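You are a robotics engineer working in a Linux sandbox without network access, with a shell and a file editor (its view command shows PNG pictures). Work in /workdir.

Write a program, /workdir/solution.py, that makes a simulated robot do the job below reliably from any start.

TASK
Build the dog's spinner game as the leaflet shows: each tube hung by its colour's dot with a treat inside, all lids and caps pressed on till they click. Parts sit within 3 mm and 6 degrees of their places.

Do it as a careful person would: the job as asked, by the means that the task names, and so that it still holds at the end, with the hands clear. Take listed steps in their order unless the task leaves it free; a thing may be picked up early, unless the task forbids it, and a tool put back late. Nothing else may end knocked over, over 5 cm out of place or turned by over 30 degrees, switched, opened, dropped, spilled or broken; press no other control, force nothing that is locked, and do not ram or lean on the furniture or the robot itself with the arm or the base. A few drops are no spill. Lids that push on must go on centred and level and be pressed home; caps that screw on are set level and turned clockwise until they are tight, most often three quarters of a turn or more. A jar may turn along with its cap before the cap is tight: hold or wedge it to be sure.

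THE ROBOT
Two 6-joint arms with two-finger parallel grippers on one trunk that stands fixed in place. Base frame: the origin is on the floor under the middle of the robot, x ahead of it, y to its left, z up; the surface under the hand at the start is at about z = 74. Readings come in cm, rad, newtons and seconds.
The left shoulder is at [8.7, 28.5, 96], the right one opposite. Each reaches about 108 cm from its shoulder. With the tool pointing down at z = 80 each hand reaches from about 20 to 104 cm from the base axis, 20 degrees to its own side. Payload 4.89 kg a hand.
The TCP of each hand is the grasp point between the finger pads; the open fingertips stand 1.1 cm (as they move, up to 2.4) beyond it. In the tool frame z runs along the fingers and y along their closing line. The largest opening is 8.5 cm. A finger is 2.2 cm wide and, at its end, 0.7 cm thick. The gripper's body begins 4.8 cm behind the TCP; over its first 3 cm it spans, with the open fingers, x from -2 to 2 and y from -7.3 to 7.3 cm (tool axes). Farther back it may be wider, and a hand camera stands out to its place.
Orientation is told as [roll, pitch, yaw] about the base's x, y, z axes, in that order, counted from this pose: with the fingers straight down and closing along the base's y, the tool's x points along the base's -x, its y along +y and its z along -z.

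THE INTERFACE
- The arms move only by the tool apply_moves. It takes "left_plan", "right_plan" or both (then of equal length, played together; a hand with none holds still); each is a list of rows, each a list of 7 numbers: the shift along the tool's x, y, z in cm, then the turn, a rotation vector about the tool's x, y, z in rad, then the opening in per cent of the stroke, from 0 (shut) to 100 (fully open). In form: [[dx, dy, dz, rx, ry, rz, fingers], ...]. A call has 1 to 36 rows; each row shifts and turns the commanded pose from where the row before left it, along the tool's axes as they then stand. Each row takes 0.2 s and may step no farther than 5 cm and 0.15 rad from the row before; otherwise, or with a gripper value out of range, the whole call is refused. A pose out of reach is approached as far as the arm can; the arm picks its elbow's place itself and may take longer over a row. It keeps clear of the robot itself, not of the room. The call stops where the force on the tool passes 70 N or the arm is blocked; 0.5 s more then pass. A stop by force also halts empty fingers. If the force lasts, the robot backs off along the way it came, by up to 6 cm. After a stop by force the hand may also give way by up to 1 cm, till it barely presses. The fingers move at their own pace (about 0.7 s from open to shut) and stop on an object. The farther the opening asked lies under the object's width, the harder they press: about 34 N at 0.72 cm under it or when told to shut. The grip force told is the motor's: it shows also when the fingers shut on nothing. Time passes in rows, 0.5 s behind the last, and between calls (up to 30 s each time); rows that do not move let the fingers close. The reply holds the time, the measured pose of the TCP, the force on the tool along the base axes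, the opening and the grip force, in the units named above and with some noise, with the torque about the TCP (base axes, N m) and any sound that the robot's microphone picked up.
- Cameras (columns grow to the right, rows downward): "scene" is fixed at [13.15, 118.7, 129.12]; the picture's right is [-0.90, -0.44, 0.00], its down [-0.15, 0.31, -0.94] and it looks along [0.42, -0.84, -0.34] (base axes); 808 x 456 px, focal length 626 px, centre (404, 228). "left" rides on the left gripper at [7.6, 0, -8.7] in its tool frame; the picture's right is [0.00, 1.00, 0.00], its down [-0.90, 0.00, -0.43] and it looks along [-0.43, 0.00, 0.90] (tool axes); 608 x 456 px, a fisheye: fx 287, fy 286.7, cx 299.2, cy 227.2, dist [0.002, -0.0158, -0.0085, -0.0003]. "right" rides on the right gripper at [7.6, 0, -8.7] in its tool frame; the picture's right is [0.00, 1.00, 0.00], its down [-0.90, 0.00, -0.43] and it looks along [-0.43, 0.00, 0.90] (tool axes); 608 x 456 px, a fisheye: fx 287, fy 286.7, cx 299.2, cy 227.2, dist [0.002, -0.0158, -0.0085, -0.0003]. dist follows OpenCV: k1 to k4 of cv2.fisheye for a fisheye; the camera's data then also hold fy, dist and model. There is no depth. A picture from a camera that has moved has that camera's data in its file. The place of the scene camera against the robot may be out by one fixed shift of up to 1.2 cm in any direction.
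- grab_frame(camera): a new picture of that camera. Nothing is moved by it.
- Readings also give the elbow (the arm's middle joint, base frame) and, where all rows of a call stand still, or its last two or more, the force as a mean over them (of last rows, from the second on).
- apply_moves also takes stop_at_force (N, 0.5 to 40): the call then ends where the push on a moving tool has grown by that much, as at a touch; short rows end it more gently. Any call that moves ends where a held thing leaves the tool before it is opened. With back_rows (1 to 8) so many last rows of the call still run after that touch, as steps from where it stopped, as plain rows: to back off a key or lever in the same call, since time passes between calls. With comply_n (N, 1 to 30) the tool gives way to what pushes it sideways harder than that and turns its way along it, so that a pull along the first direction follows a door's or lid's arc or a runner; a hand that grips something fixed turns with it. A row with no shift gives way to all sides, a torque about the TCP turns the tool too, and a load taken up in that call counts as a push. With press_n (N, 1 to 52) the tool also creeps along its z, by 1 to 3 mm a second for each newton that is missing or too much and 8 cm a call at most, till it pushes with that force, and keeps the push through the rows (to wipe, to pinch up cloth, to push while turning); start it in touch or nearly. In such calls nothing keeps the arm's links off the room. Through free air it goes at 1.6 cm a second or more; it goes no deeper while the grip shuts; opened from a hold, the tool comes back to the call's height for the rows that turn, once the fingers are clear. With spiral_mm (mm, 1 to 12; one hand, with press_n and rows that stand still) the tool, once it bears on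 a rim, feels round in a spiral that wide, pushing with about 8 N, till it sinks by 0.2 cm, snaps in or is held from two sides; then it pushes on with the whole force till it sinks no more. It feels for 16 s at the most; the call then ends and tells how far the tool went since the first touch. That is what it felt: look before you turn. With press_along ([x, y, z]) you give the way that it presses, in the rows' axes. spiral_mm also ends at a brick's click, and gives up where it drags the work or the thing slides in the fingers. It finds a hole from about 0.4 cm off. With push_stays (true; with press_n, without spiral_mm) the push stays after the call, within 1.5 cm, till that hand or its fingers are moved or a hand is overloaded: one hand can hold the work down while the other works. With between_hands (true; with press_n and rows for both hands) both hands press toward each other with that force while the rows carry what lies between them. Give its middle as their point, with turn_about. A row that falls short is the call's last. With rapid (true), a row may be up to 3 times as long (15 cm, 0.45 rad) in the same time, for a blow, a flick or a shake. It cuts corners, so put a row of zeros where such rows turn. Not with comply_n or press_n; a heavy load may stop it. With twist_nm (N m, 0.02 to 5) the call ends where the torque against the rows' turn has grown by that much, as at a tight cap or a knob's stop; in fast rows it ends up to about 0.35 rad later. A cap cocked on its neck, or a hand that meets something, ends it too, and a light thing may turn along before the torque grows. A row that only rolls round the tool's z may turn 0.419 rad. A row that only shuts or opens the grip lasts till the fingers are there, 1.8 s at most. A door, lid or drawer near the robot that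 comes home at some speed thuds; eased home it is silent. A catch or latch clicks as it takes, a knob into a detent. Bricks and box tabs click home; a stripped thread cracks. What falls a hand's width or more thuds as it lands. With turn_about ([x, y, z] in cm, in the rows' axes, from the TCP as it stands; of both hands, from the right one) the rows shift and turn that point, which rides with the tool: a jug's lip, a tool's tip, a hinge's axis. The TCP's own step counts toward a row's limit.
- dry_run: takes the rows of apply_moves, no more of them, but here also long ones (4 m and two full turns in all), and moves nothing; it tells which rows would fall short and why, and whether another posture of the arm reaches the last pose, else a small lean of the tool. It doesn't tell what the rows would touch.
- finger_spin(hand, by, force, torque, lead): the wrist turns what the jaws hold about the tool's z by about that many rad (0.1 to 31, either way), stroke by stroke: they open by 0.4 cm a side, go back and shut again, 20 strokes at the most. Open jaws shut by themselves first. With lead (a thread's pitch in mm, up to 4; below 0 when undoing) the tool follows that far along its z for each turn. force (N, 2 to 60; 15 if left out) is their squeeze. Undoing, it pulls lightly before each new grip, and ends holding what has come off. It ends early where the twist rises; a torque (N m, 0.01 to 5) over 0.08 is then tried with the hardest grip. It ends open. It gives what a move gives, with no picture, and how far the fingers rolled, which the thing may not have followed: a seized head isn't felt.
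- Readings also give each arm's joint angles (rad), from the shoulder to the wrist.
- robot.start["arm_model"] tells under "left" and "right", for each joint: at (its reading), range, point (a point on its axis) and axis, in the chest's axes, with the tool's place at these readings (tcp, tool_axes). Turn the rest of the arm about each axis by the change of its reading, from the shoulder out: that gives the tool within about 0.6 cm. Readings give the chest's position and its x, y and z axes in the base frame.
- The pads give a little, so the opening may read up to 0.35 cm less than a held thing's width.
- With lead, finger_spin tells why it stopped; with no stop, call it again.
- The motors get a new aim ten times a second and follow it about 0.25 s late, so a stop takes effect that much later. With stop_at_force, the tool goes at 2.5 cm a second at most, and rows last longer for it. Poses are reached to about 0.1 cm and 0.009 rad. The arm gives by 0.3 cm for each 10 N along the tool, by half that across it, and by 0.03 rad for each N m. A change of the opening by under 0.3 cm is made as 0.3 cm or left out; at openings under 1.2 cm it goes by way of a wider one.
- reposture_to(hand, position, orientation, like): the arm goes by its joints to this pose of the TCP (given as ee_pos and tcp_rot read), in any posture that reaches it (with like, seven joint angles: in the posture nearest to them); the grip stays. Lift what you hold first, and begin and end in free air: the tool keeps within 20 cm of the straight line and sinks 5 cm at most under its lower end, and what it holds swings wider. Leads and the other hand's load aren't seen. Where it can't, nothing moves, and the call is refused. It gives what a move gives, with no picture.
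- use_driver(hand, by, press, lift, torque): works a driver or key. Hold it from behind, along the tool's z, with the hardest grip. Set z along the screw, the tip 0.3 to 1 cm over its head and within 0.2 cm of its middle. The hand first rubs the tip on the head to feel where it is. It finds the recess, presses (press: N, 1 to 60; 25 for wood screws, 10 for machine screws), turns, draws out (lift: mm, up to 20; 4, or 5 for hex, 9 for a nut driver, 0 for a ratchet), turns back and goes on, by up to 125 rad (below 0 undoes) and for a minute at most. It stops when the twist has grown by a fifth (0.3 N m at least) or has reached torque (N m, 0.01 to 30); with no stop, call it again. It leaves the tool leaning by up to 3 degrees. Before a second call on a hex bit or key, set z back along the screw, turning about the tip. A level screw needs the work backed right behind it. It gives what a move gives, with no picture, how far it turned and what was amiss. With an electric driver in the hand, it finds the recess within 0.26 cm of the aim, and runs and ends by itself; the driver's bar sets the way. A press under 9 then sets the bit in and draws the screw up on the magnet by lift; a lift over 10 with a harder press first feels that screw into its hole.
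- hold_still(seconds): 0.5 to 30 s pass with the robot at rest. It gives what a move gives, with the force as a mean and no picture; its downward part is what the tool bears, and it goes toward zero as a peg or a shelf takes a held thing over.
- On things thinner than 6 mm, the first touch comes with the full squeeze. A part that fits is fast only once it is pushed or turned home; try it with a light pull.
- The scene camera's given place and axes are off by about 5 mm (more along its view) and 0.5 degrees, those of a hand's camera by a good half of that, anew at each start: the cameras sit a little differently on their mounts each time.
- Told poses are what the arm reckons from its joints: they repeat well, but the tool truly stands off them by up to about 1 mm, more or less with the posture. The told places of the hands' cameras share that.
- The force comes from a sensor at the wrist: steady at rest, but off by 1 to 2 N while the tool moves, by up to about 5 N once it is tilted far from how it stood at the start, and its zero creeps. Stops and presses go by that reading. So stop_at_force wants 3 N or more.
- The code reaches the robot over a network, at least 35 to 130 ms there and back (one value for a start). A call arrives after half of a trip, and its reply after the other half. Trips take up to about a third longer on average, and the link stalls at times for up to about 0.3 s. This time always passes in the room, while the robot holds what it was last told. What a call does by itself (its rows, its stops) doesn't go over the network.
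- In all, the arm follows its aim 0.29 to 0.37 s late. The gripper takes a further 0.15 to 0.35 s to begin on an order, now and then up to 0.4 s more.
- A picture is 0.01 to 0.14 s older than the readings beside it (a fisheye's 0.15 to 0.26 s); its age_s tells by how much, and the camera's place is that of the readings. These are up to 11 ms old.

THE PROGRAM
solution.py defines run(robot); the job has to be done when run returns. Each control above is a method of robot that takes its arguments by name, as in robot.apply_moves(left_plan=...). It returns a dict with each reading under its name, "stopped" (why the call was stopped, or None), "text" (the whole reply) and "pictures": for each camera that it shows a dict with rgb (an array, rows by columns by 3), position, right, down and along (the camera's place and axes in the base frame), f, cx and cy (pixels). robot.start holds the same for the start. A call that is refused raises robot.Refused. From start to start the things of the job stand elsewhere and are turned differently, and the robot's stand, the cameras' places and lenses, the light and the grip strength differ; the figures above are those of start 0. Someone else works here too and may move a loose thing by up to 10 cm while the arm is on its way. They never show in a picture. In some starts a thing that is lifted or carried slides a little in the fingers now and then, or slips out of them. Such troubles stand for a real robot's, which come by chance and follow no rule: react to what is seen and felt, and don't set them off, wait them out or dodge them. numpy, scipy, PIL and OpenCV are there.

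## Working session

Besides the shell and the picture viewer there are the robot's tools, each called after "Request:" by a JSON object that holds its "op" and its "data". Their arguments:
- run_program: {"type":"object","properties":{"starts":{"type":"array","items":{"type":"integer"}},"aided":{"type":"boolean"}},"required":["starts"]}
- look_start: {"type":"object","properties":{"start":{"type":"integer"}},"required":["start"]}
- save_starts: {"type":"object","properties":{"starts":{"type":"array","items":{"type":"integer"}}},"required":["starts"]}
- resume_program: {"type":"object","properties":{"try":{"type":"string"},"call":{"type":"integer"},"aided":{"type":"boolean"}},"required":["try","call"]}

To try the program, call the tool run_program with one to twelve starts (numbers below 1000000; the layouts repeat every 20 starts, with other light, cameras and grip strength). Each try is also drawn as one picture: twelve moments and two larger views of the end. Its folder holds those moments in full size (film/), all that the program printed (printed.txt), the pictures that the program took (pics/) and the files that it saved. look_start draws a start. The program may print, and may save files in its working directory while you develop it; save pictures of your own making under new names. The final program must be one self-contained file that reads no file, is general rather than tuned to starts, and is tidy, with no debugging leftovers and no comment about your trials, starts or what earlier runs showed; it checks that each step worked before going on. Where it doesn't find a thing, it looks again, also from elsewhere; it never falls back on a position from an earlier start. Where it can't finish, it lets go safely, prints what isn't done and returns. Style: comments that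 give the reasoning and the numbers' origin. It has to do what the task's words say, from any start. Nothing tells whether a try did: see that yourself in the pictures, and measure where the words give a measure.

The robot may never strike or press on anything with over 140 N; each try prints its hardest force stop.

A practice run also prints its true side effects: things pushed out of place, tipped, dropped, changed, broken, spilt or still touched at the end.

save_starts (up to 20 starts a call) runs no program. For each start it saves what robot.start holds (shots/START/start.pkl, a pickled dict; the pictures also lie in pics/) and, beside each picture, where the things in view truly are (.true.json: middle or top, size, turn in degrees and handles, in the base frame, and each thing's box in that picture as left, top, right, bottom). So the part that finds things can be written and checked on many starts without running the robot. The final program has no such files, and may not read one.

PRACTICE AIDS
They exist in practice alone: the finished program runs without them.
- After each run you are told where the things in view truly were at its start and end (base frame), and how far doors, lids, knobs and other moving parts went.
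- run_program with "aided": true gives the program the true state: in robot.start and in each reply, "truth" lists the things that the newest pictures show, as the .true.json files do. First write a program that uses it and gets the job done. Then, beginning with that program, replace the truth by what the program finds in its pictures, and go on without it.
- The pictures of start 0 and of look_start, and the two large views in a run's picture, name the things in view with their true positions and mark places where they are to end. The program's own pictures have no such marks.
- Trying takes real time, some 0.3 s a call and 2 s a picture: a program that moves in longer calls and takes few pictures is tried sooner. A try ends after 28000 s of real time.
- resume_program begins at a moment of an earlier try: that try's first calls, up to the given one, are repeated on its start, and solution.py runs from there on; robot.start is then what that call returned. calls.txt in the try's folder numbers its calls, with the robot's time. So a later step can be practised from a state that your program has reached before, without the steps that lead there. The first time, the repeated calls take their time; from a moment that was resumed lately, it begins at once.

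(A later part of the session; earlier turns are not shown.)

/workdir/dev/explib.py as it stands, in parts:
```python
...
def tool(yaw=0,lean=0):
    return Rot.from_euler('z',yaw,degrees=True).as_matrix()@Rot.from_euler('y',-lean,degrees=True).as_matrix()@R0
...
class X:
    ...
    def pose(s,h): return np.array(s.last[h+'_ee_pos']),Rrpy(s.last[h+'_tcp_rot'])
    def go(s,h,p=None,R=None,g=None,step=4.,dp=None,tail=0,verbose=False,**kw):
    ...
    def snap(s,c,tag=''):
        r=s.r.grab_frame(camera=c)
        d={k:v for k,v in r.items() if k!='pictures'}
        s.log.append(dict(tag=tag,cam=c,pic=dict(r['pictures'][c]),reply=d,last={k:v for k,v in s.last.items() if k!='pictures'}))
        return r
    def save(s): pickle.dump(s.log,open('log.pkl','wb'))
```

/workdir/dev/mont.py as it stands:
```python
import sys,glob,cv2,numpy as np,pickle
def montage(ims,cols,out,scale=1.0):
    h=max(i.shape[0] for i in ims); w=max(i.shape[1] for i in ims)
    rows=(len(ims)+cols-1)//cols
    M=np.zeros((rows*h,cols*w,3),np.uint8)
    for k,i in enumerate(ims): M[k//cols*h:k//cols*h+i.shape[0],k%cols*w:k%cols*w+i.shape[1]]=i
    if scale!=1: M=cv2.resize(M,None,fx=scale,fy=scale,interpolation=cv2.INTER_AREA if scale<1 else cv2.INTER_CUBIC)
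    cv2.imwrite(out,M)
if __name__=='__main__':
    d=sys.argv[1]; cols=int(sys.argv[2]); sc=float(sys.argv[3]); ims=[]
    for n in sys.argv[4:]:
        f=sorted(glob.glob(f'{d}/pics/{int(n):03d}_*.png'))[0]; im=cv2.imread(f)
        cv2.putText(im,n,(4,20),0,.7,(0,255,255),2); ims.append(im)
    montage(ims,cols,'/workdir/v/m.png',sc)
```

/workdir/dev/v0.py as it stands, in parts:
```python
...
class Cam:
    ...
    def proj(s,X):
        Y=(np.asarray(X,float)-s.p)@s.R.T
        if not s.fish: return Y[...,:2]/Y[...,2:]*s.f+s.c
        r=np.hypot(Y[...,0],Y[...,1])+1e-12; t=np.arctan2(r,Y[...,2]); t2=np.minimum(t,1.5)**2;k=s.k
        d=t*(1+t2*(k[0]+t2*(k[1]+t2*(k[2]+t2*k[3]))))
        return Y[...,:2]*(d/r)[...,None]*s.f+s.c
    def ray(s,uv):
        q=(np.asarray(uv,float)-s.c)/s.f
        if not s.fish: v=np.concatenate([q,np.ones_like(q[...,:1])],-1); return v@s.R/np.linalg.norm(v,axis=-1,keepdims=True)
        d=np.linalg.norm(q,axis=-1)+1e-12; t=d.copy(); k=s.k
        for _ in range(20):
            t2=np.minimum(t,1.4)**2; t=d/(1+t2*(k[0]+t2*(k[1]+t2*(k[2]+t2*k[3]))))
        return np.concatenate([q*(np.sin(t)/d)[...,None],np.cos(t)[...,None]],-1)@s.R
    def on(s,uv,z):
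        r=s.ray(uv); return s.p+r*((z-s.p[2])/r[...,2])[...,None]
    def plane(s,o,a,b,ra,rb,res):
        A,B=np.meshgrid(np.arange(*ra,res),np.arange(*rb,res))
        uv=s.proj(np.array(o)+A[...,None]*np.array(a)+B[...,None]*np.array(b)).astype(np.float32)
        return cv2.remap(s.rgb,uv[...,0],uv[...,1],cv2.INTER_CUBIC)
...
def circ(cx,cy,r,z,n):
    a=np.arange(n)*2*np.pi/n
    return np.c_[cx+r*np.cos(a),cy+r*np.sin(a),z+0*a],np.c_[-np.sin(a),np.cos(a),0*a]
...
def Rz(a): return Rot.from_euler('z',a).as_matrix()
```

Request:
{"op": "resume_program", "data": {"try": "runs/006_start0", "call": 163, "aided": true}}

```text
start 0: the program ran to its end; ended at 442 s after 54 calls; force stops 0; side effects: none; picture: runs/007_start0/film.png
truly, at the start (base frame, cm): spinner board middle [72.8, 5.4, 75.3], turned -94.0 degrees; forked post middle [57.3, -16.5, 79.6], turned -88.0 degrees; forked post middle [80.1, -42.0, 79.6], turned -4.0 degrees; forked post middle [76.9, -30.9, 79.6], turned 133.0 degrees; forked post middle [57.2, -25.3, 79.6], turned -9.0 degrees; red tube middle [73.4, -21.1, 78.6], turned 23.0 degrees; treat ball middle [88.4, -0.9, 75.1], turned 159.0 degrees; yellow tube middle [86.0, -20.9, 78.6], turned 90.0 degrees; treat ball middle [54.1, 30.1, 75.1], turned -176.0 degrees; blue tube middle [63.7, -17.1, 78.6], turned 97.0 degrees; treat ball middle [59.8, 12.0, 75.1], turned -76.0 degrees; post cap middle [81.7, 32.5, 74.8], turned 71.0 degrees; post cap middle [83.6, 26.4, 74.8], turned -123.0 degrees; post cap middle [72.3, 25.5, 74.8], turned -76.0 degrees; post cap middle [64.4, 29.2, 74.8], turned -64.0 degrees; tube lid middle [61.3, 39.2, 74.7], turned -6.0 degrees
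truly, at the end (base frame, cm): spinner board middle [72.9, 5.4, 75.3], turned -94.0 degrees; forked post middle [72.1, -6.3, 80.6], turned -94.0 degrees; forked post middle [80.1, -42.0, 79.6], turned -4.0 degrees; forked post middle [76.9, -30.9, 79.6], turned 133.0 degrees; forked post middle [72.6, 1.4, 80.6], turned -94.0 degrees; red tube middle [73.4, -21.1, 78.6], turned 23.0 degrees; treat ball middle [88.4, -0.9, 75.1], turned 159.0 degrees; yellow tube middle [86.0, -20.9, 78.6], turned 90.0 degrees; treat ball middle [54.1, 30.1, 75.1], turned -176.0 degrees; blue tube middle [72.3, -2.5, 83.0], turned 86.0 degrees; post cap middle [81.7, 32.5, 74.8], turned 71.0 degrees; post cap middle [83.6, 26.4, 74.8], turned -123.0 degrees; post cap middle [72.3, 25.5, 74.8], turned -76.0 degrees; post cap middle [72.6, 1.4, 86.0], turned -94.0 degrees; tube lid middle [72.5, -2.5, 87.3], turned -10.0 degrees; tube lid middle [70.3, 44.7, 74.7], turned 61.0 degrees
), ('tube', [72.0, -2.5, 87.3], 7)]
[('blue', [72.4, -2.5, 83.0], 4), ('tube', [72.2, -2.5, 87.3], 4)]
[('blue', [72.5, -2.5, 83.0], 5), ('tube', [72.1, -2.5, 87.3], 5)]
[('blue', [72.5, -2.5, 83.0], 6), ('tube', [72.0, -2.5, 87.3], 6)]
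259.4 [72.4  -2.27 89.03] F [0.4, -0.2, 0.2] op 6.88 0.0 
261.6 [72.38 -2.26 89.02] F [-0.3, -0.2, 0.5] op 4.93 33.4 
[('blue', [72.6, -2.5, 83.0], 4), ('tube', [72.4, -2.5, 87.3], 4)]
263.4 [72.36 -2.27 89.03] F [0.2, -0.1, 0.5] op 4.93 18.5 
265.2 [72.36 -2.27 89.03] F [0.4, -0.4, 0.0] op 5.26 0.0 
266.5 [72.36 -2.27 89.03] F [0.5, -0.4, 0.1] op 6.84 0.1 
[('blue', [72.5, -2.5, 83.0], 5), ('tube', [72.1, -2.5, 87.3], 5)]
267.8 [72.39 -2.32 95.  ] F [-0.1, -0.6, -0.6] op 6.84 0.0 
[('blue', [72.5, -2.5, 83.0], 5), ('tube', [72.1, -2.5, 87.3], 5)]
[('blue', [72.5, -2.5, 83.0], 5), ('tube', [72.1, -2.5, 87.3], 5)]
[('blue', [72.5, -2.5, 83.0], 5), ('tube', [72.1, -2.5, 87.3], 5)]
[('blue', [72.5, -2.5, 83.0], 5), ('tube', [72.1, -2.5, 87.3], 5)]
321.0 [72.64 -2.34 89.08] F [0.5, -0.6, 0.4] op 6.84 0.1 
323.2 [72.62 -2.32 89.04] F [-0.2, -0.4, 0.2] op 4.93 33.5 
[('blue', [72.9, -2.6, 83.1], 4), ('tube', [72.6, -2.5, 87.4], 4)]
325.0 [72.63 -2.33 89.07] F [0.7, -0.5, 0.5] op 4.97 18.4 
326.8 [72.61 -2.27 88.97] F [0.4, -0.4, 0.3] op 5.29 0.0 
328.1 [72.61 -2.27 88.98] F [0.3, -0.4, 0.3] op 6.77 0.0 
[('blue', [72.1, -2.5, 83.0], 6), ('tube', [72.6, -2.5, 87.3], 6)]
329.4 [72.4  -2.27 95.01] F [0.3, -0.8, -1.2] op 6.77 0.1 
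[('blue', [72.2, -2.5, 83.0], 4), ('tube', [72.4, -2.5, 87.3], 4)]
[('blue', [72.1, -2.5, 83.0], 6), ('tube', [72.6, -2.5, 87.3], 6)]
[('blue', [72.1, -2.5, 83.0], 5), ('tube', [72.5, -2.5, 87.3], 5)]
[('blue', [72.1, -2.5, 83.0], 6), ('tube', [72.6, -2.5, 87.3], 6)]
382.6 [72.33 -2.34 89.04] F [0.1, -0.3, 0.5] op 6.77 0.0 
384.8 [72.35 -2.33 89.05] F [0.6, -0.4, 0.6] op 4.93 34.0 
[('blue', [72.0, -2.5, 83.0], 5), ('tube', [72.3, -2.5, 87.3], 5)]
386.6 [72.38 -2.33 89.08] F [0.5, -0.3, 0.3] op 4.97 18.4 
387.8 [72.38 -2.34 89.08] F [0.2, -0.3, 0.1] op 5.26 0.0 
389.1 [72.38 -2.34 89.08] F [0.4, -0.3, 0.2] op 6.84 0.1 
[('blue', [72.3, -2.5, 83.0], 3), ('tube', [72.5, -2.5, 87.3], 3)]
390.3 [72.37 -2.3  95.01] F [-0.2, -0.7, -0.3] op 6.84 0.0 
[('blue', [72.3, -2.5, 83.0], 3), ('tube', [72.5, -2.5, 87.3], 3)]
[('blue', [72.3, -2.5, 83.0], 3), ('tube', [72.5, -2.5, 87.3], 3)]
[('blue', [72.3, -2.5, 83.0], 3), ('tube', [72.5, -2.5, 87.3], 3)]
[('blue', [72.3, -2.5, 83.0], 3), ('tube', [72.5, -2.5, 87.3], 3)]
```

```bash
cd /workdir; python3 - <<'E'
import pickle,cv2,sys,numpy as np
sys.path.insert(0,'dev')
from mont import montage
L=pickle.load(open('runs/005_start0/log.pkl','rb'))
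for i in range(16,36):
    print(i,L[i]['tag'],L[i]['last']['t'],[(t['name'][:6],t['centre'],t['tilt']) for t in L[i]['reply']['truth'] if t['centre'][2]>78 and t['name'][:5] in('blue ','treat','tube ')])
ims=[]
im=L[22]['pic']['rgb'][70:160,255:345,::-1].astype(np.float32); ims.append(cv2.resize((np.clip(im/60,0,1)**.8*255).astype(np.uint8),None,fx=5,fy=5,interpolation=cv2.INTER_CUBIC))
L3=pickle.load(open('runs/003_start0/log.pkl','rb'))
from v0 import *
c=Cam(L3[2]['pic'],np.array([0.173,0.087,-0.594,-0.001,0.001,0.001])); a=Rz(-1.638)
for z in (75.0,74.8):
    im=c.plane(np.array([72.879,5.326,z+.04])+a[:,0]*11.7,a[:,0],a[:,1],(-3,3),(-3,3),6/450)[:,:,::-1].copy()
    im=(np.clip(im/140,0,1)**.7*255).astype(np.uint8)
    cv2.rectangle(im,(int(225-.93*75),int(225-2.13*75)),(int(225+.93*75),int(225+2.13*75)),(0,255,0),1); ims.append(im)
montage(ims,3,'v/m.png')
E
```

```text
16 touch 78.7 [('blue t', [72.3, -2.4, 83.0], 0)]
17 open 80.1 [('blue t', [72.3, -2.4, 83.0], 0)]
18 after 81.4 [('blue t', [72.3, -2.4, 83.0], 0)]
19 held0 88.8 [('blue t', [72.3, -2.4, 83.0], 0)]
20 hover 92.4 [('blue t', [72.3, -2.4, 83.0], 0), ('treat ', [72.4, -2.4, 93.3], 1)]
21 after 96.7 [('blue t', [72.3, -2.3, 83.0], 1), ('treat ', [72.4, -2.5, 79.9], 1)]
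22 after 97.9 [('blue t', [72.3, -2.3, 83.0], 1), ('treat ', [72.4, -2.5, 79.9], 1)]
23 held0 107.7 [('blue t', [72.3, -2.3, 83.0], 1), ('treat ', [72.4, -2.5, 79.9], 1)]
24 hover 112.6 [('blue t', [72.3, -2.3, 83.0], 1), ('treat ', [72.4, -2.5, 79.9], 1), ('tube l', [72.3, -2.6, 95.3], 0)]
25 hover 114.8 [('blue t', [72.3, -2.3, 83.0], 1), ('treat ', [72.4, -2.5, 79.9], 1), ('tube l', [72.3, -2.4, 88.7], 1)]
26 touch 116.9 [('blue t', [72.3, -2.4, 83.0], 1), ('treat ', [72.9, -2.6, 79.9], 25), ('tube l', [72.3, -2.5, 87.4], 1)]
27 in 124.8 [('blue t', [72.4, -2.5, 83.0], 0), ('treat ', [72.9, -2.7, 79.9], 26), ('tube l', [72.4, -2.5, 87.4], 0)]
28 after 127.5 [('blue t', [72.3, -2.5, 83.0], 3), ('treat ', [72.8, -2.7, 79.9], 36), ('tube l', [72.6, -2.5, 87.4], 3)]
29 held0 134.4 [('blue t', [72.2, -2.5, 83.0], 7), ('treat ', [72.5, -2.6, 79.8], 41), ('tube l', [72.8, -2.5, 87.4], 7)]
30 hover 138.9 [('blue t', [72.3, -2.5, 83.0], 5), ('treat ', [72.7, -2.6, 79.9], 38), ('tube l', [72.7, -2.5, 87.4], 5)]
31 hover 141.0 [('blue t', [72.3, -2.5, 83.0], 2), ('treat ', [72.9, -2.7, 79.9], 36), ('tube l', [72.5, -2.5, 87.4], 2)]
32 touch 144.3 [('blue t', [72.3, -2.5, 83.0], 6), ('treat ', [72.6, -2.6, 79.8], 39), ('tube l', [72.8, -2.5, 87.4], 6)]
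33 in 151.9 [('blue t', [72.3, -2.4, 83.0], 3), ('treat ', [72.9, -2.6, 79.9], 36), ('tube l', [72.5, -2.5, 87.4], 3)]
34 after 154.5 [('blue t', [72.2, -2.4, 83.0], 7), ('treat ', [72.5, -2.6, 79.8], 40), ('tube l', [72.8, -2.5, 87.4], 7)]
35 after 158.1 [('blue t', [72.3, -2.4, 83.0], 3), ('treat ', [72.8, -2.6, 79.9], 36), ('tube l', [72.6, -2.5, 87.4], 3)]
```

View /workdir/v/m.png

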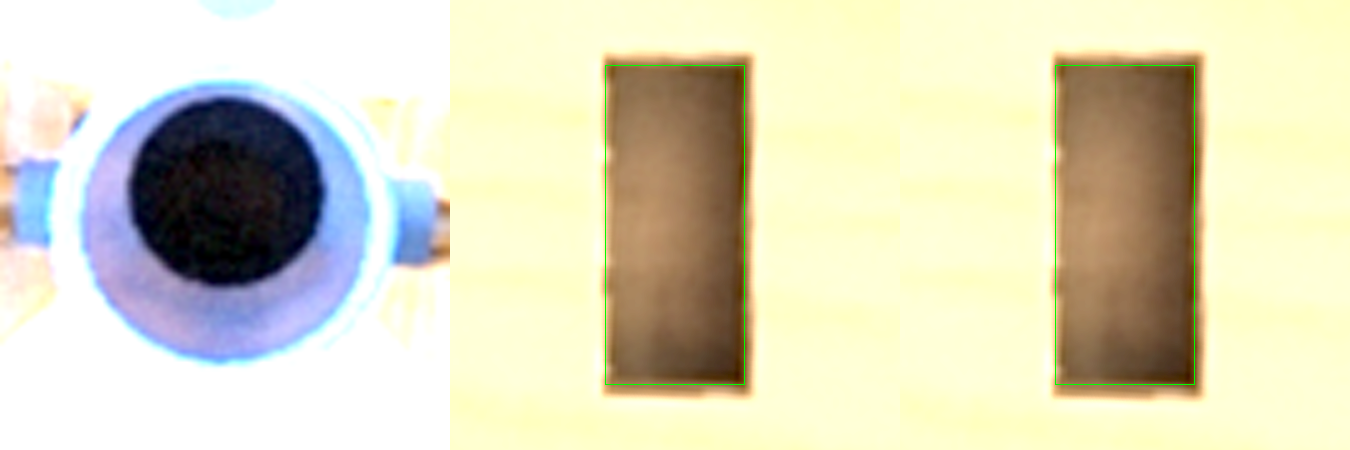

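```bash
cd /workdir; cat dev/explib.py > solution.py; cat >> solution.py <<'E'
def run(robot):
    x=X(robot); h='left'
    def tr(tag): print(tag,x.last[h+'_tcp_rot'],x.last[h+'_ft_force'],[(t['name'][:4],t['centre'],t['tilt']) for t in x.snap(h)['truth'] if t['centre'][2]>78 and t['name'][:4] in('blue','trea','tube')],x.last.get('heard'))
    g=0
    def mv(rows,**k): x.last=robot.apply_moves(left_plan=rows,**k)
    tr('start')
    for f in (12,18,22,25):
        mv([[0]*7]*6,press_n=f); tr(f)
        if x.last.get('heard'): break
    mv([[0,0,-.7,0,0,0,0]]); tr('relaxed')
    z=x.last[h+'_ee_pos'][2]-84.4
    for s in (-1,1):
      for i in range(5):
        mv([[0,0,0,s*.0044,0,0,0]]*4+[[0]*7]*4,turn_about=[0,0,z]); tr(('swing',s*(i+1)))
      mv([[0,0,0,-s*.0044,0,0,0]]*20+[[0]*7]*4,turn_about=[0,0,z]); tr('back')
    mv([[0,0,-.1,0,0,0,0]]*3); z-=0
    for i in range(5):
        mv([[0,0,0,0,.0044,0,0]]*4+[[0]*7]*4,turn_about=[0,0,z]); tr(('side',(i+1)))
    mv([[0,0,0,0,-.0044,0,0]]*20+[[0]*7]*4,turn_about=[0,0,z]); tr('back')
    mv([[0,0,.1,0,0,0,0]]*8,stop_at_force=3); tr('down')
    for g in (56,60,75): mv([[0,0,0,0,0,0,g]]); tr(g)
    for s in (1,1,5,20): robot.hold_still(seconds=s); tr('wait')
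E
```

```text
(no output)
```

Request:
{"op": "resume_program", "data": {"try": "runs/005_start0", "call": 108, "aided": true}}

```text
start 0: the program ran to its end; ended at 225 s after 64 calls; force stops 0; side effects: none; picture: runs/008_start0/film.png
truly, at the start (base frame, cm): spinner board middle [72.8, 5.4, 75.3], turned -94.0 degrees; forked post middle [57.3, -16.5, 79.6], turned -88.0 degrees; forked post middle [80.1, -42.0, 79.6], turned -4.0 degrees; forked post middle [76.9, -30.9, 79.6], turned 133.0 degrees; forked post middle [57.2, -25.3, 79.6], turned -9.0 degrees; red tube middle [73.4, -21.1, 78.6], turned 23.0 degrees; treat ball middle [88.4, -0.9, 75.1], turned 159.0 degrees; yellow tube middle [86.0, -20.9, 78.6], turned 90.0 degrees; treat ball middle [54.1, 30.1, 75.1], turned -176.0 degrees; blue tube middle [63.7, -17.1, 78.6], turned 97.0 degrees; treat ball middle [59.8, 12.0, 75.1], turned -76.0 degrees; post cap middle [81.7, 32.5, 74.8], turned 71.0 degrees; post cap middle [83.6, 26.4, 74.8], turned -123.0 degrees; post cap middle [72.3, 25.5, 74.8], turned -76.0 degrees; post cap middle [64.4, 29.2, 74.8], turned -64.0 degrees; tube lid middle [61.3, 39.2, 74.7], turned -6.0 degrees
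truly, at the end (base frame, cm): spinner board middle [72.8, 5.4, 75.3], turned -94.0 degrees; forked post middle [72.1, -6.4, 80.6], turned -94.0 degrees; forked post middle [80.1, -42.0, 79.6], turned -4.0 degrees; forked post middle [76.9, -30.9, 79.6], turned 133.0 degrees; forked post middle [72.6, 1.5, 80.6], turned -94.0 degrees; red tube middle [73.4, -21.1, 78.6], turned 23.0 degrees; treat ball middle [88.4, -0.9, 75.1], turned 159.0 degrees; yellow tube middle [86.0, -20.9, 78.6], turned 90.0 degrees; treat ball middle [54.1, 30.1, 75.1], turned -176.0 degrees; blue tube middle [72.3, -2.5, 83.0], turned 86.0 degrees; post cap middle [81.7, 32.5, 74.8], turned 71.0 degrees; post cap middle [83.6, 26.4, 74.8], turned -123.0 degrees; post cap middle [72.3, 25.5, 74.8], turned -76.0 degrees; post cap middle [64.4, 29.2, 74.8], turned -64.0 degrees; tube lid middle [72.6, -2.6, 87.4], turned -18.0 degrees; tube lid middle [70.3, 44.7, 74.7], turned 61.0 degrees
 -2.5, 87.4], 3)] None
('swing', 5) [-0.087, 0.0, -1.644] [-0.6, -0.1, 11.7] [('blue', [72.3, -2.5, 83.0], 5), ('trea', [72.7, -2.6, 79.8], 45), ('tube', [72.7, -2.5, 87.4], 5)] None
back [0.004, 0.002, -1.642] [-0.8, -0.1, 11.1] [('blue', [72.4, -2.5, 83.0], 0), ('trea', [73.1, -2.7, 79.9], 39), ('tube', [72.5, -2.5, 87.4], 0)] None
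('side', 1) [0.005, 0.016, -1.641] [-0.7, -0.4, 5.6] [('blue', [72.4, -2.5, 83.0], 0), ('trea', [73.1, -2.6, 79.9], 39), ('tube', [72.5, -2.5, 87.4], 1)] None
('side', 2) [0.002, 0.033, -1.639] [-0.6, -0.4, 6.5] [('blue', [72.4, -2.5, 83.0], 1), ('trea', [73.1, -2.6, 79.9], 38), ('tube', [72.4, -2.5, 87.4], 2)] None
('side', 3) [-0.002, 0.051, -1.639] [-0.9, 0.1, 6.8] [('blue', [72.4, -2.5, 83.0], 0), ('trea', [73.1, -2.7, 79.9], 38), ('tube', [72.4, -2.6, 87.4], 3)] None
('side', 4) [0.007, 0.068, -1.641] [-0.2, 0.8, 7.5] [('blue', [72.4, -2.6, 83.0], 1), ('trea', [73.1, -2.7, 79.9], 37), ('tube', [72.4, -2.6, 87.4], 4)] None
('side', 5) [0.005, 0.089, -1.641] [-0.3, 1.5, 7.8] [('blue', [72.4, -2.7, 83.0], 1), ('trea', [73.1, -2.8, 79.9], 37), ('tube', [72.4, -2.7, 87.5], 5)] None
back [0.0, 0.0, -1.642] [-0.4, -0.7, 5.4] [('blue', [72.4, -2.5, 83.0], 0), ('trea', [73.0, -2.6, 79.9], 37), ('tube', [72.4, -2.5, 87.4], 0)] None
down [-0.002, 0.0, -1.642] [-0.4, -0.9, 0.6] [('blue', [72.4, -2.5, 83.0], 0), ('trea', [73.0, -2.6, 79.9], 37), ('tube', [72.4, -2.5, 87.4], 0)] None
56 [-0.002, 0.002, -1.642] [-0.5, -0.6, -0.2] [('blue', [72.3, -2.5, 83.0], 1), ('trea', [72.9, -2.6, 79.9], 39), ('tube', [72.4, -2.5, 87.4], 1)] None
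60 [-0.002, 0.002, -1.642] [-0.5, -0.9, -0.3] [('blue', [72.3, -2.5, 83.0], 3), ('trea', [72.8, -2.6, 79.9], 42), ('tube', [72.5, -2.5, 87.4], 3)] None
75 [-0.002, 0.002, -1.642] [-0.4, -0.6, -0.4] [('blue', [72.3, -2.5, 83.0], 5), ('trea', [72.7, -2.6, 79.9], 43), ('tube', [72.6, -2.6, 87.4], 5)] None
wait [-0.002, 0.002, -1.642] [-0.4, -0.6, -0.4] [('blue', [72.3, -2.5, 83.0], 5), ('trea', [72.7, -2.6, 79.9], 43), ('tube', [72.6, -2.6, 87.4], 5)] None
wait [-0.002, 0.002, -1.642] [-0.4, -0.6, -0.4] [('blue', [72.3, -2.5, 83.0], 5), ('trea', [72.7, -2.6, 79.9], 43), ('tube', [72.6, -2.6, 87.4], 5)] None
wait [-0.002, 0.002, -1.642] [-0.4, -0.6, -0.4] [('blue', [72.3, -2.5, 83.0], 5), ('trea', [72.7, -2.6, 79.9], 43), ('tube', [72.6, -2.6, 87.4], 5)] None
wait [-0.002, 0.002, -1.642] [-0.4, -0.6, -0.4] [('blue', [72.3, -2.5, 83.0], 5), ('trea', [72.7, -2.6, 79.9], 43), ('tube', [72.6, -2.6, 87.4], 5)] None
```

```bash
cd /workdir; cat runs/008_start0/printed.txt | tr -d "'," | cut -c1-200
```

```text
start [0.002 -0.004 -1.639] [-0.7 -0.5 2.2] [(blue [72.4 -2.5 83.0] 0) (trea [72.9 -2.7 79.9] 26) (tube [72.4 -2.5 87.4] 0)] None
12 [0.003 0.0 -1.639] [-1.0 -0.5 11.1] [(blue [72.4 -2.5 83.0] 0) (trea [72.9 -2.7 79.9] 26) (tube [72.5 -2.5 87.4] 0)] None
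18 [0.007 0.0 -1.639] [-0.6 -0.3 18.5] [(blue [72.4 -2.5 83.0] 0) (trea [72.9 -2.7 79.9] 26) (tube [72.5 -2.5 87.4] 0)] None
22 [0.007 0.0 -1.639] [-0.8 -0.3 19.8] [(blue [72.4 -2.5 83.0] 0) (trea [72.9 -2.7 79.9] 26) (tube [72.5 -2.5 87.4] 0)] None
25 [0.009 0.0 -1.639] [-0.8 0.2 22.4] [(blue [72.4 -2.5 83.0] 0) (trea [72.9 -2.7 79.9] 26) (tube [72.4 -2.5 87.4] 0)] None
relaxed [0.004 0.0 -1.639] [0.4 -0.7 11.0] [(blue [72.4 -2.5 83.0] 0) (trea [72.9 -2.7 79.9] 26) (tube [72.4 -2.5 87.4] 0)] None
(swing -1) [0.021 0.0 -1.639] [-0.9 -0.6 12.1] [(blue [72.5 -2.5 83.0] 1) (trea [73.0 -2.7 79.9] 25) (tube [72.4 -2.5 87.4] 1)] None
(swing -2) [0.038 0.0 -1.637] [-0.2 -0.3 12.3] [(blue [72.5 -2.5 83.0] 2) (trea [73.0 -2.7 79.9] 24) (tube [72.3 -2.5 87.4] 2)] None
(swing -3) [0.056 0.0 -1.639] [-0.5 -0.6 11.5] [(blue [72.5 -2.5 83.0] 3) (trea [73.1 -2.7 79.9] 23) (tube [72.3 -2.5 87.4] 3)] None
(swing -4) [0.072 0.002 -1.639] [-1.5 -0.2 10.7] [(blue [72.5 -2.5 83.0] 4) (trea [73.2 -2.7 79.9] 22) (tube [72.2 -2.5 87.4] 4)] None
(swing -5) [0.089 0.002 -1.637] [-1.0 -0.4 11.7] [(blue [72.6 -2.5 83.0] 5) (trea [72.1 -2.6 79.8] 35) (tube [72.2 -2.5 87.4] 5)] None
back [0.009 0.002 -1.637] [-0.7 -0.1 11.3] [(blue [72.4 -2.5 83.0] 0) (trea [71.8 -2.6 79.9] 31) (tube [72.4 -2.5 87.4] 0)] None
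(swing 1) [-0.012 0.003 -1.637] [-0.4 -0.7 11.1] [(blue [72.4 -2.5 83.0] 1) (trea [71.7 -2.6 79.9] 30) (tube [72.5 -2.5 87.4] 1)] None
(swing 2) [-0.03 0.002 -1.644] [0.0 -0.1 11.4] [(blue [72.4 -2.5 83.0] 2) (trea [71.6 -2.6 79.9] 28) (tube [72.5 -2.5 87.4] 2)] None
(swing 3) [-0.045 0.004 -1.646] [-1.0 -0.3 10.5] [(blue [72.4 -2.5 83.0] 3) (trea [71.5 -2.6 79.9] 27) (tube [72.6 -2.5 87.4] 3)] None
(swing 4) [-0.059 0.002 -1.641] [0.5 -0.4 11.7] [(blue [72.3 -2.5 83.0] 3) (trea [71.5 -2.6 79.9] 26) (tube [72.6 -2.5 87.4] 3)] None
(swing 5) [-0.087 0.0 -1.644] [-0.6 -0.1 11.7] [(blue [72.3 -2.5 83.0] 5) (trea [72.7 -2.6 79.8] 45) (tube [72.7 -2.5 87.4] 5)] None
back [0.004 0.002 -1.642] [-0.8 -0.1 11.1] [(blue [72.4 -2.5 83.0] 0) (trea [73.1 -2.7 79.9] 39) (tube [72.5 -2.5 87.4] 0)] None
(side 1) [0.005 0.016 -1.641] [-0.7 -0.4 5.6] [(blue [72.4 -2.5 83.0] 0) (trea [73.1 -2.6 79.9] 39) (tube [72.5 -2.5 87.4] 1)] None
(side 2) [0.002 0.033 -1.639] [-0.6 -0.4 6.5] [(blue [72.4 -2.5 83.0] 1) (trea [73.1 -2.6 79.9] 38) (tube [72.4 -2.5 87.4] 2)] None
(side 3) [-0.002 0.051 -1.639] [-0.9 0.1 6.8] [(blue [72.4 -2.5 83.0] 0) (trea [73.1 -2.7 79.9] 38) (tube [72.4 -2.6 87.4] 3)] None
(side 4) [0.007 0.068 -1.641] [-0.2 0.8 7.5] [(blue [72.4 -2.6 83.0] 1) (trea [73.1 -2.7 79.9] 37) (tube [72.4 -2.6 87.4] 4)] None
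(side 5) [0.005 0.089 -1.641] [-0.3 1.5 7.8] [(blue [72.4 -2.7 83.0] 1) (trea [73.1 -2.8 79.9] 37) (tube [72.4 -2.7 87.5] 5)] None
back [0.0 0.0 -1.642] [-0.4 -0.7 5.4] [(blue [72.4 -2.5 83.0] 0) (trea [73.0 -2.6 79.9] 37) (tube [72.4 -2.5 87.4] 0)] None
down [-0.002 0.0 -1.642] [-0.4 -0.9 0.6] [(blue [72.4 -2.5 83.0] 0) (trea [73.0 -2.6 79.9] 37) (tube [72.4 -2.5 87.4] 0)] None
56 [-0.002 0.002 -1.642] [-0.5 -0.6 -0.2] [(blue [72.3 -2.5 83.0] 1) (trea [72.9 -2.6 79.9] 39) (tube [72.4 -2.5 87.4] 1)] None
60 [-0.002 0.002 -1.642] [-0.5 -0.9 -0.3] [(blue [72.3 -2.5 83.0] 3) (trea [72.8 -2.6 79.9] 42) (tube [72.5 -2.5 87.4] 3)] None
75 [-0.002 0.002 -1.642] [-0.4 -0.6 -0.4] [(blue [72.3 -2.5 83.0] 5) (trea [72.7 -2.6 79.9] 43) (tube [72.6 -2.6 87.4] 5)] None
wait [-0.002 0.002 -1.642] [-0.4 -0.6 -0.4] [(blue [72.3 -2.5 83.0] 5) (trea [72.7 -2.6 79.9] 43) (tube [72.6 -2.6 87.4] 5)] None
wait [-0.002 0.002 -1.642] [-0.4 -0.6 -0.4] [(blue [72.3 -2.5 83.0] 5) (trea [72.7 -2.6 79.9] 43) (tube [72.6 -2.6 87.4] 5)] None
wait [-0.002 0.002 -1.642] [-0.4 -0.6 -0.4] [(blue [72.3 -2.5 83.0] 5) (trea [72.7 -2.6 79.9] 43) (tube [72.6 -2.6 87.4] 5)] None
wait [-0.002 0.002 -1.642] [-0.4 -0.6 -0.4] [(blue [72.3 -2.5 83.0] 5) (trea [72.7 -2.6 79.9] 43) (tube [72.6 -2.6 87.4] 5)] None
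```

```bash
cd /workdir/dev; cat > col.py <<'E'
from v0 import *
import json
np.set_printoptions(precision=2,suppress=True,linewidth=170)
S={}
for i in range(20):
    s=pickle.load(open(f'/workdir/shots/{i}/start.pkl','rb'))
    for h in ('left','right'):
        c=Cam(s['pictures'][h],np.array([0,0,-.3,0,0,0])); im=cv2.GaussianBlur(c.rgb.astype(np.float32),(0,0),.8)
        T=json.load(open(f'/workdir/shots/{i}/pics/000_{h}.true.json'))['things']
        b=[t for t in json.load(open(f'/workdir/shots/{i}/pics/000_scene.true.json'))['things']+T if 'board' in t['name']][0]
        X,Y=np.meshgrid(np.arange(-18,12)+b['centre'][0],np.arange(-45,35)+b['centre'][1]); 
        def px(P):
            uv=c.proj(np.reshape(P,(-1,3))); ok=(uv[:,1]>3)&(uv[:,1]<258)&(np.linalg.norm(uv-c.c,axis=1)<265); uv=np.round(uv[ok]).astype(int); return im[uv[:,1],uv[:,0]]
        p=px(np.stack([X,Y,0*X+74],-1)); sat=(p.max(1)-p.min(1))/p.max(1); p=p[sat<.25]; ref=np.median(p,0)
        S.setdefault('ref',[]).append(ref[None]); S.setdefault('table',[]).append(p/ref)
        for t in T:
            C=np.array(t['centre']); n=t['name']; R=Rz(np.radians(t['yaw']))
            if 'board' in n:
                S.setdefault('boardwood',[]).append(px(C+np.array([[u,4,1.3] for u in range(-14,15,4)])@R.T)/ref)
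                for k,nm in enumerate(['dotred','dotyellow','dotblue']): S.setdefault(nm,[]).append(px(C+R@[(k-1)*7.8,-4.6,1.3])/ref)
                continue
            if 'lid' in n: P=C+circ(0,0,1.85,.7,8)[0]
            elif 'tube' in n: P=C+np.array([[0,0,z] for z in (-3,-1,1,3,4.4)])
            elif 'forked' in n: P=C+np.array([[0,y,z] for z in (-4,-1,2,5.5) for y in (-1.2,1.2)])@R.T
            elif 'cap' in n: P=C+np.array([[0,y,.5] for y in (-1.4,0,1.4)])@R.T
            else: P=C[None]
            S.setdefault(n,[]).append(px(P)/ref)
for n,v in S.items():
    v=np.vstack(v)+1e-3; q=[3,15,50,85,97]
    print(f'{n:12s}',len(v),'ln r/g',np.percentile(np.log(v[:,0]/v[:,1]),q),'ln b/g',np.percentile(np.log(v[:,2]/v[:,1]),q),'max',np.percentile(v.max(1),q))
s=pickle.load(open('/workdir/shots/0/start.pkl','rb')); c=Cam(s['pictures']['scene'])
def onY(uv,y): r=c.ray(uv); return c.p+r*(y-c.p[1])/r[1]
a=c.on((176,322),74); b=c.on((313,243),74); print('leaflet foot',a,b,'top',onY((94,169),a[1]),onY((252,128),b[1]),'corner',c.on((398,386),74))
s=pickle.load(open('/workdir/shots/9/start.pkl','rb')); c=Cam(s['pictures']['scene'])
a=c.on((1479-808,322),74); print('stand 2 foot',a,c.on((1258-808,249),74),'top',onY((1520-808,149),a[1]),'leaf',c.on((1248-808,247),74))
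E
python3 col.py
```

```text
ref          40 ln r/g [-0.12 -0.05  0.    0.04  0.06] ln b/g [-0.12 -0.1  -0.03  0.01  0.07] max [108.37 123.6  139.02 159.77 193.57]
table        40946 ln r/g [-0.03 -0.01  0.    0.02  0.07] ln b/g [-0.14 -0.02  0.    0.01  0.03] max [0.66 0.84 1.01 1.3  1.62]
boardwood    181 ln r/g [0.03 0.12 0.21 0.24 0.35] ln b/g [-0.62 -0.36 -0.3  -0.2  -0.12] max [1.32 1.53 1.68 1.84 1.96]
dotred       31 ln r/g [0.67 0.8  1.14 1.26 1.38] ln b/g [-0.23 -0.09 -0.02  0.    0.03] max [1.32 1.5  1.57 1.66 1.73]
dotyellow    33 ln r/g [0.01 0.04 0.1  0.17 0.18] ln b/g [-1.16 -1.11 -0.75 -0.41 -0.29] max [1.37 1.62 1.79 1.96 2.01]
dotblue      30 ln r/g [-0.59 -0.56 -0.41 -0.16  0.08] ln b/g [-0.07  0.25  0.46  0.53  0.54] max [1.22 1.36 1.56 1.67 1.77]
forked post  437 ln r/g [0.05 0.21 0.3  0.38 0.54] ln b/g [-0.69 -0.47 -0.37 -0.27 -0.21] max [0.63 0.8  1.12 1.68 1.96]
red tube     96 ln r/g [0.74 1.08 1.24 2.72 3.68] ln b/g [-0.53 -0.26 -0.04  0.01  0.14] max [0.14 0.23 0.75 1.23 1.6 ]
treat ball   83 ln r/g [0.25 0.37 0.43 0.46 0.47] ln b/g [-0.49 -0.44 -0.4  -0.32 -0.21] max [0.49 0.62 0.88 1.21 1.41]
yellow tube  52 ln r/g [0.03 0.2  0.26 0.4  0.46] ln b/g [-3.32 -2.88 -1.23 -1.05 -0.38] max [0.38 0.47 1.14 1.56 1.74]
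blue tube    118 ln r/g [-1.63 -1.19 -0.5  -0.36 -0.25] ln b/g [0.35 0.46 0.68 0.96 1.17] max [0.08 0.17 0.36 1.05 1.6 ]
post cap     273 ln r/g [-0.79 -0.76 -0.72 -0.68 -0.6 ] ln b/g [-0.61 -0.58 -0.55 -0.51 -0.47] max [1.07 1.12 1.22 1.32 1.4 ]
tube lid     200 ln r/g [-0.03 -0.01  0.02  0.03  0.08] ln b/g [-0.03 -0.01  0.01  0.03  0.04] max [0.78 1.36 1.68 1.86 2.  ]
leaflet foot [95.64 46.15 74.  ] [95.74  1.89 74.  ] top [110.77  46.15 100.99] [111.56   1.89 100.65] corner [50.19 46.15 74.  ]
stand 2 foot [ 80.96 -46.71  74.  ] [80.21 -4.4  74.  ] top [ 85.35 -46.71 100.39] leaf [79.67 -2.35 74.  ]
```

```bash
cd /workdir
cat dev/explib.py > solution.py; cat >> solution.py <<'E'
def run(robot):
    x=X(robot)
    b=[t for t in robot.start['truth'] if 'board' in t['name']][0]['centre']
    for h,s in (('left',1),('right',-1)):
        p,_=x.pose(h); x.go(h,[p[0],p[1],105]); x.go(h,[48,s*48,105])
    for h,s in (('left',1),('right',-1)):
        for px,py in [(48,42),(64,42),(80,42),(80,13),(64,13),(48,13)]:
            x.go(h,[px,s*py,105],tool(0),tail=2); x.snap(h,'survey')
        cx=min(b[0]-2,76); cy=b[1]+s*3
        for d,z,yaw,lean in [((0,0),91,-75,0),((0,0),91,0,0),((0,0),91,75,0),((-2,0),91,0,28)]:
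            x.go(h,[cx+d[0],cy+d[1],z],tool(yaw,lean),tail=2); x.snap(h,'board')
        x.go(h,[48,s*48,105],tool(0))
    x.log.append(dict(start={k:v for k,v in robot.start.items() if k!='pictures'},tag='start'))
    x.save()
E
```

```text
(no output)
```

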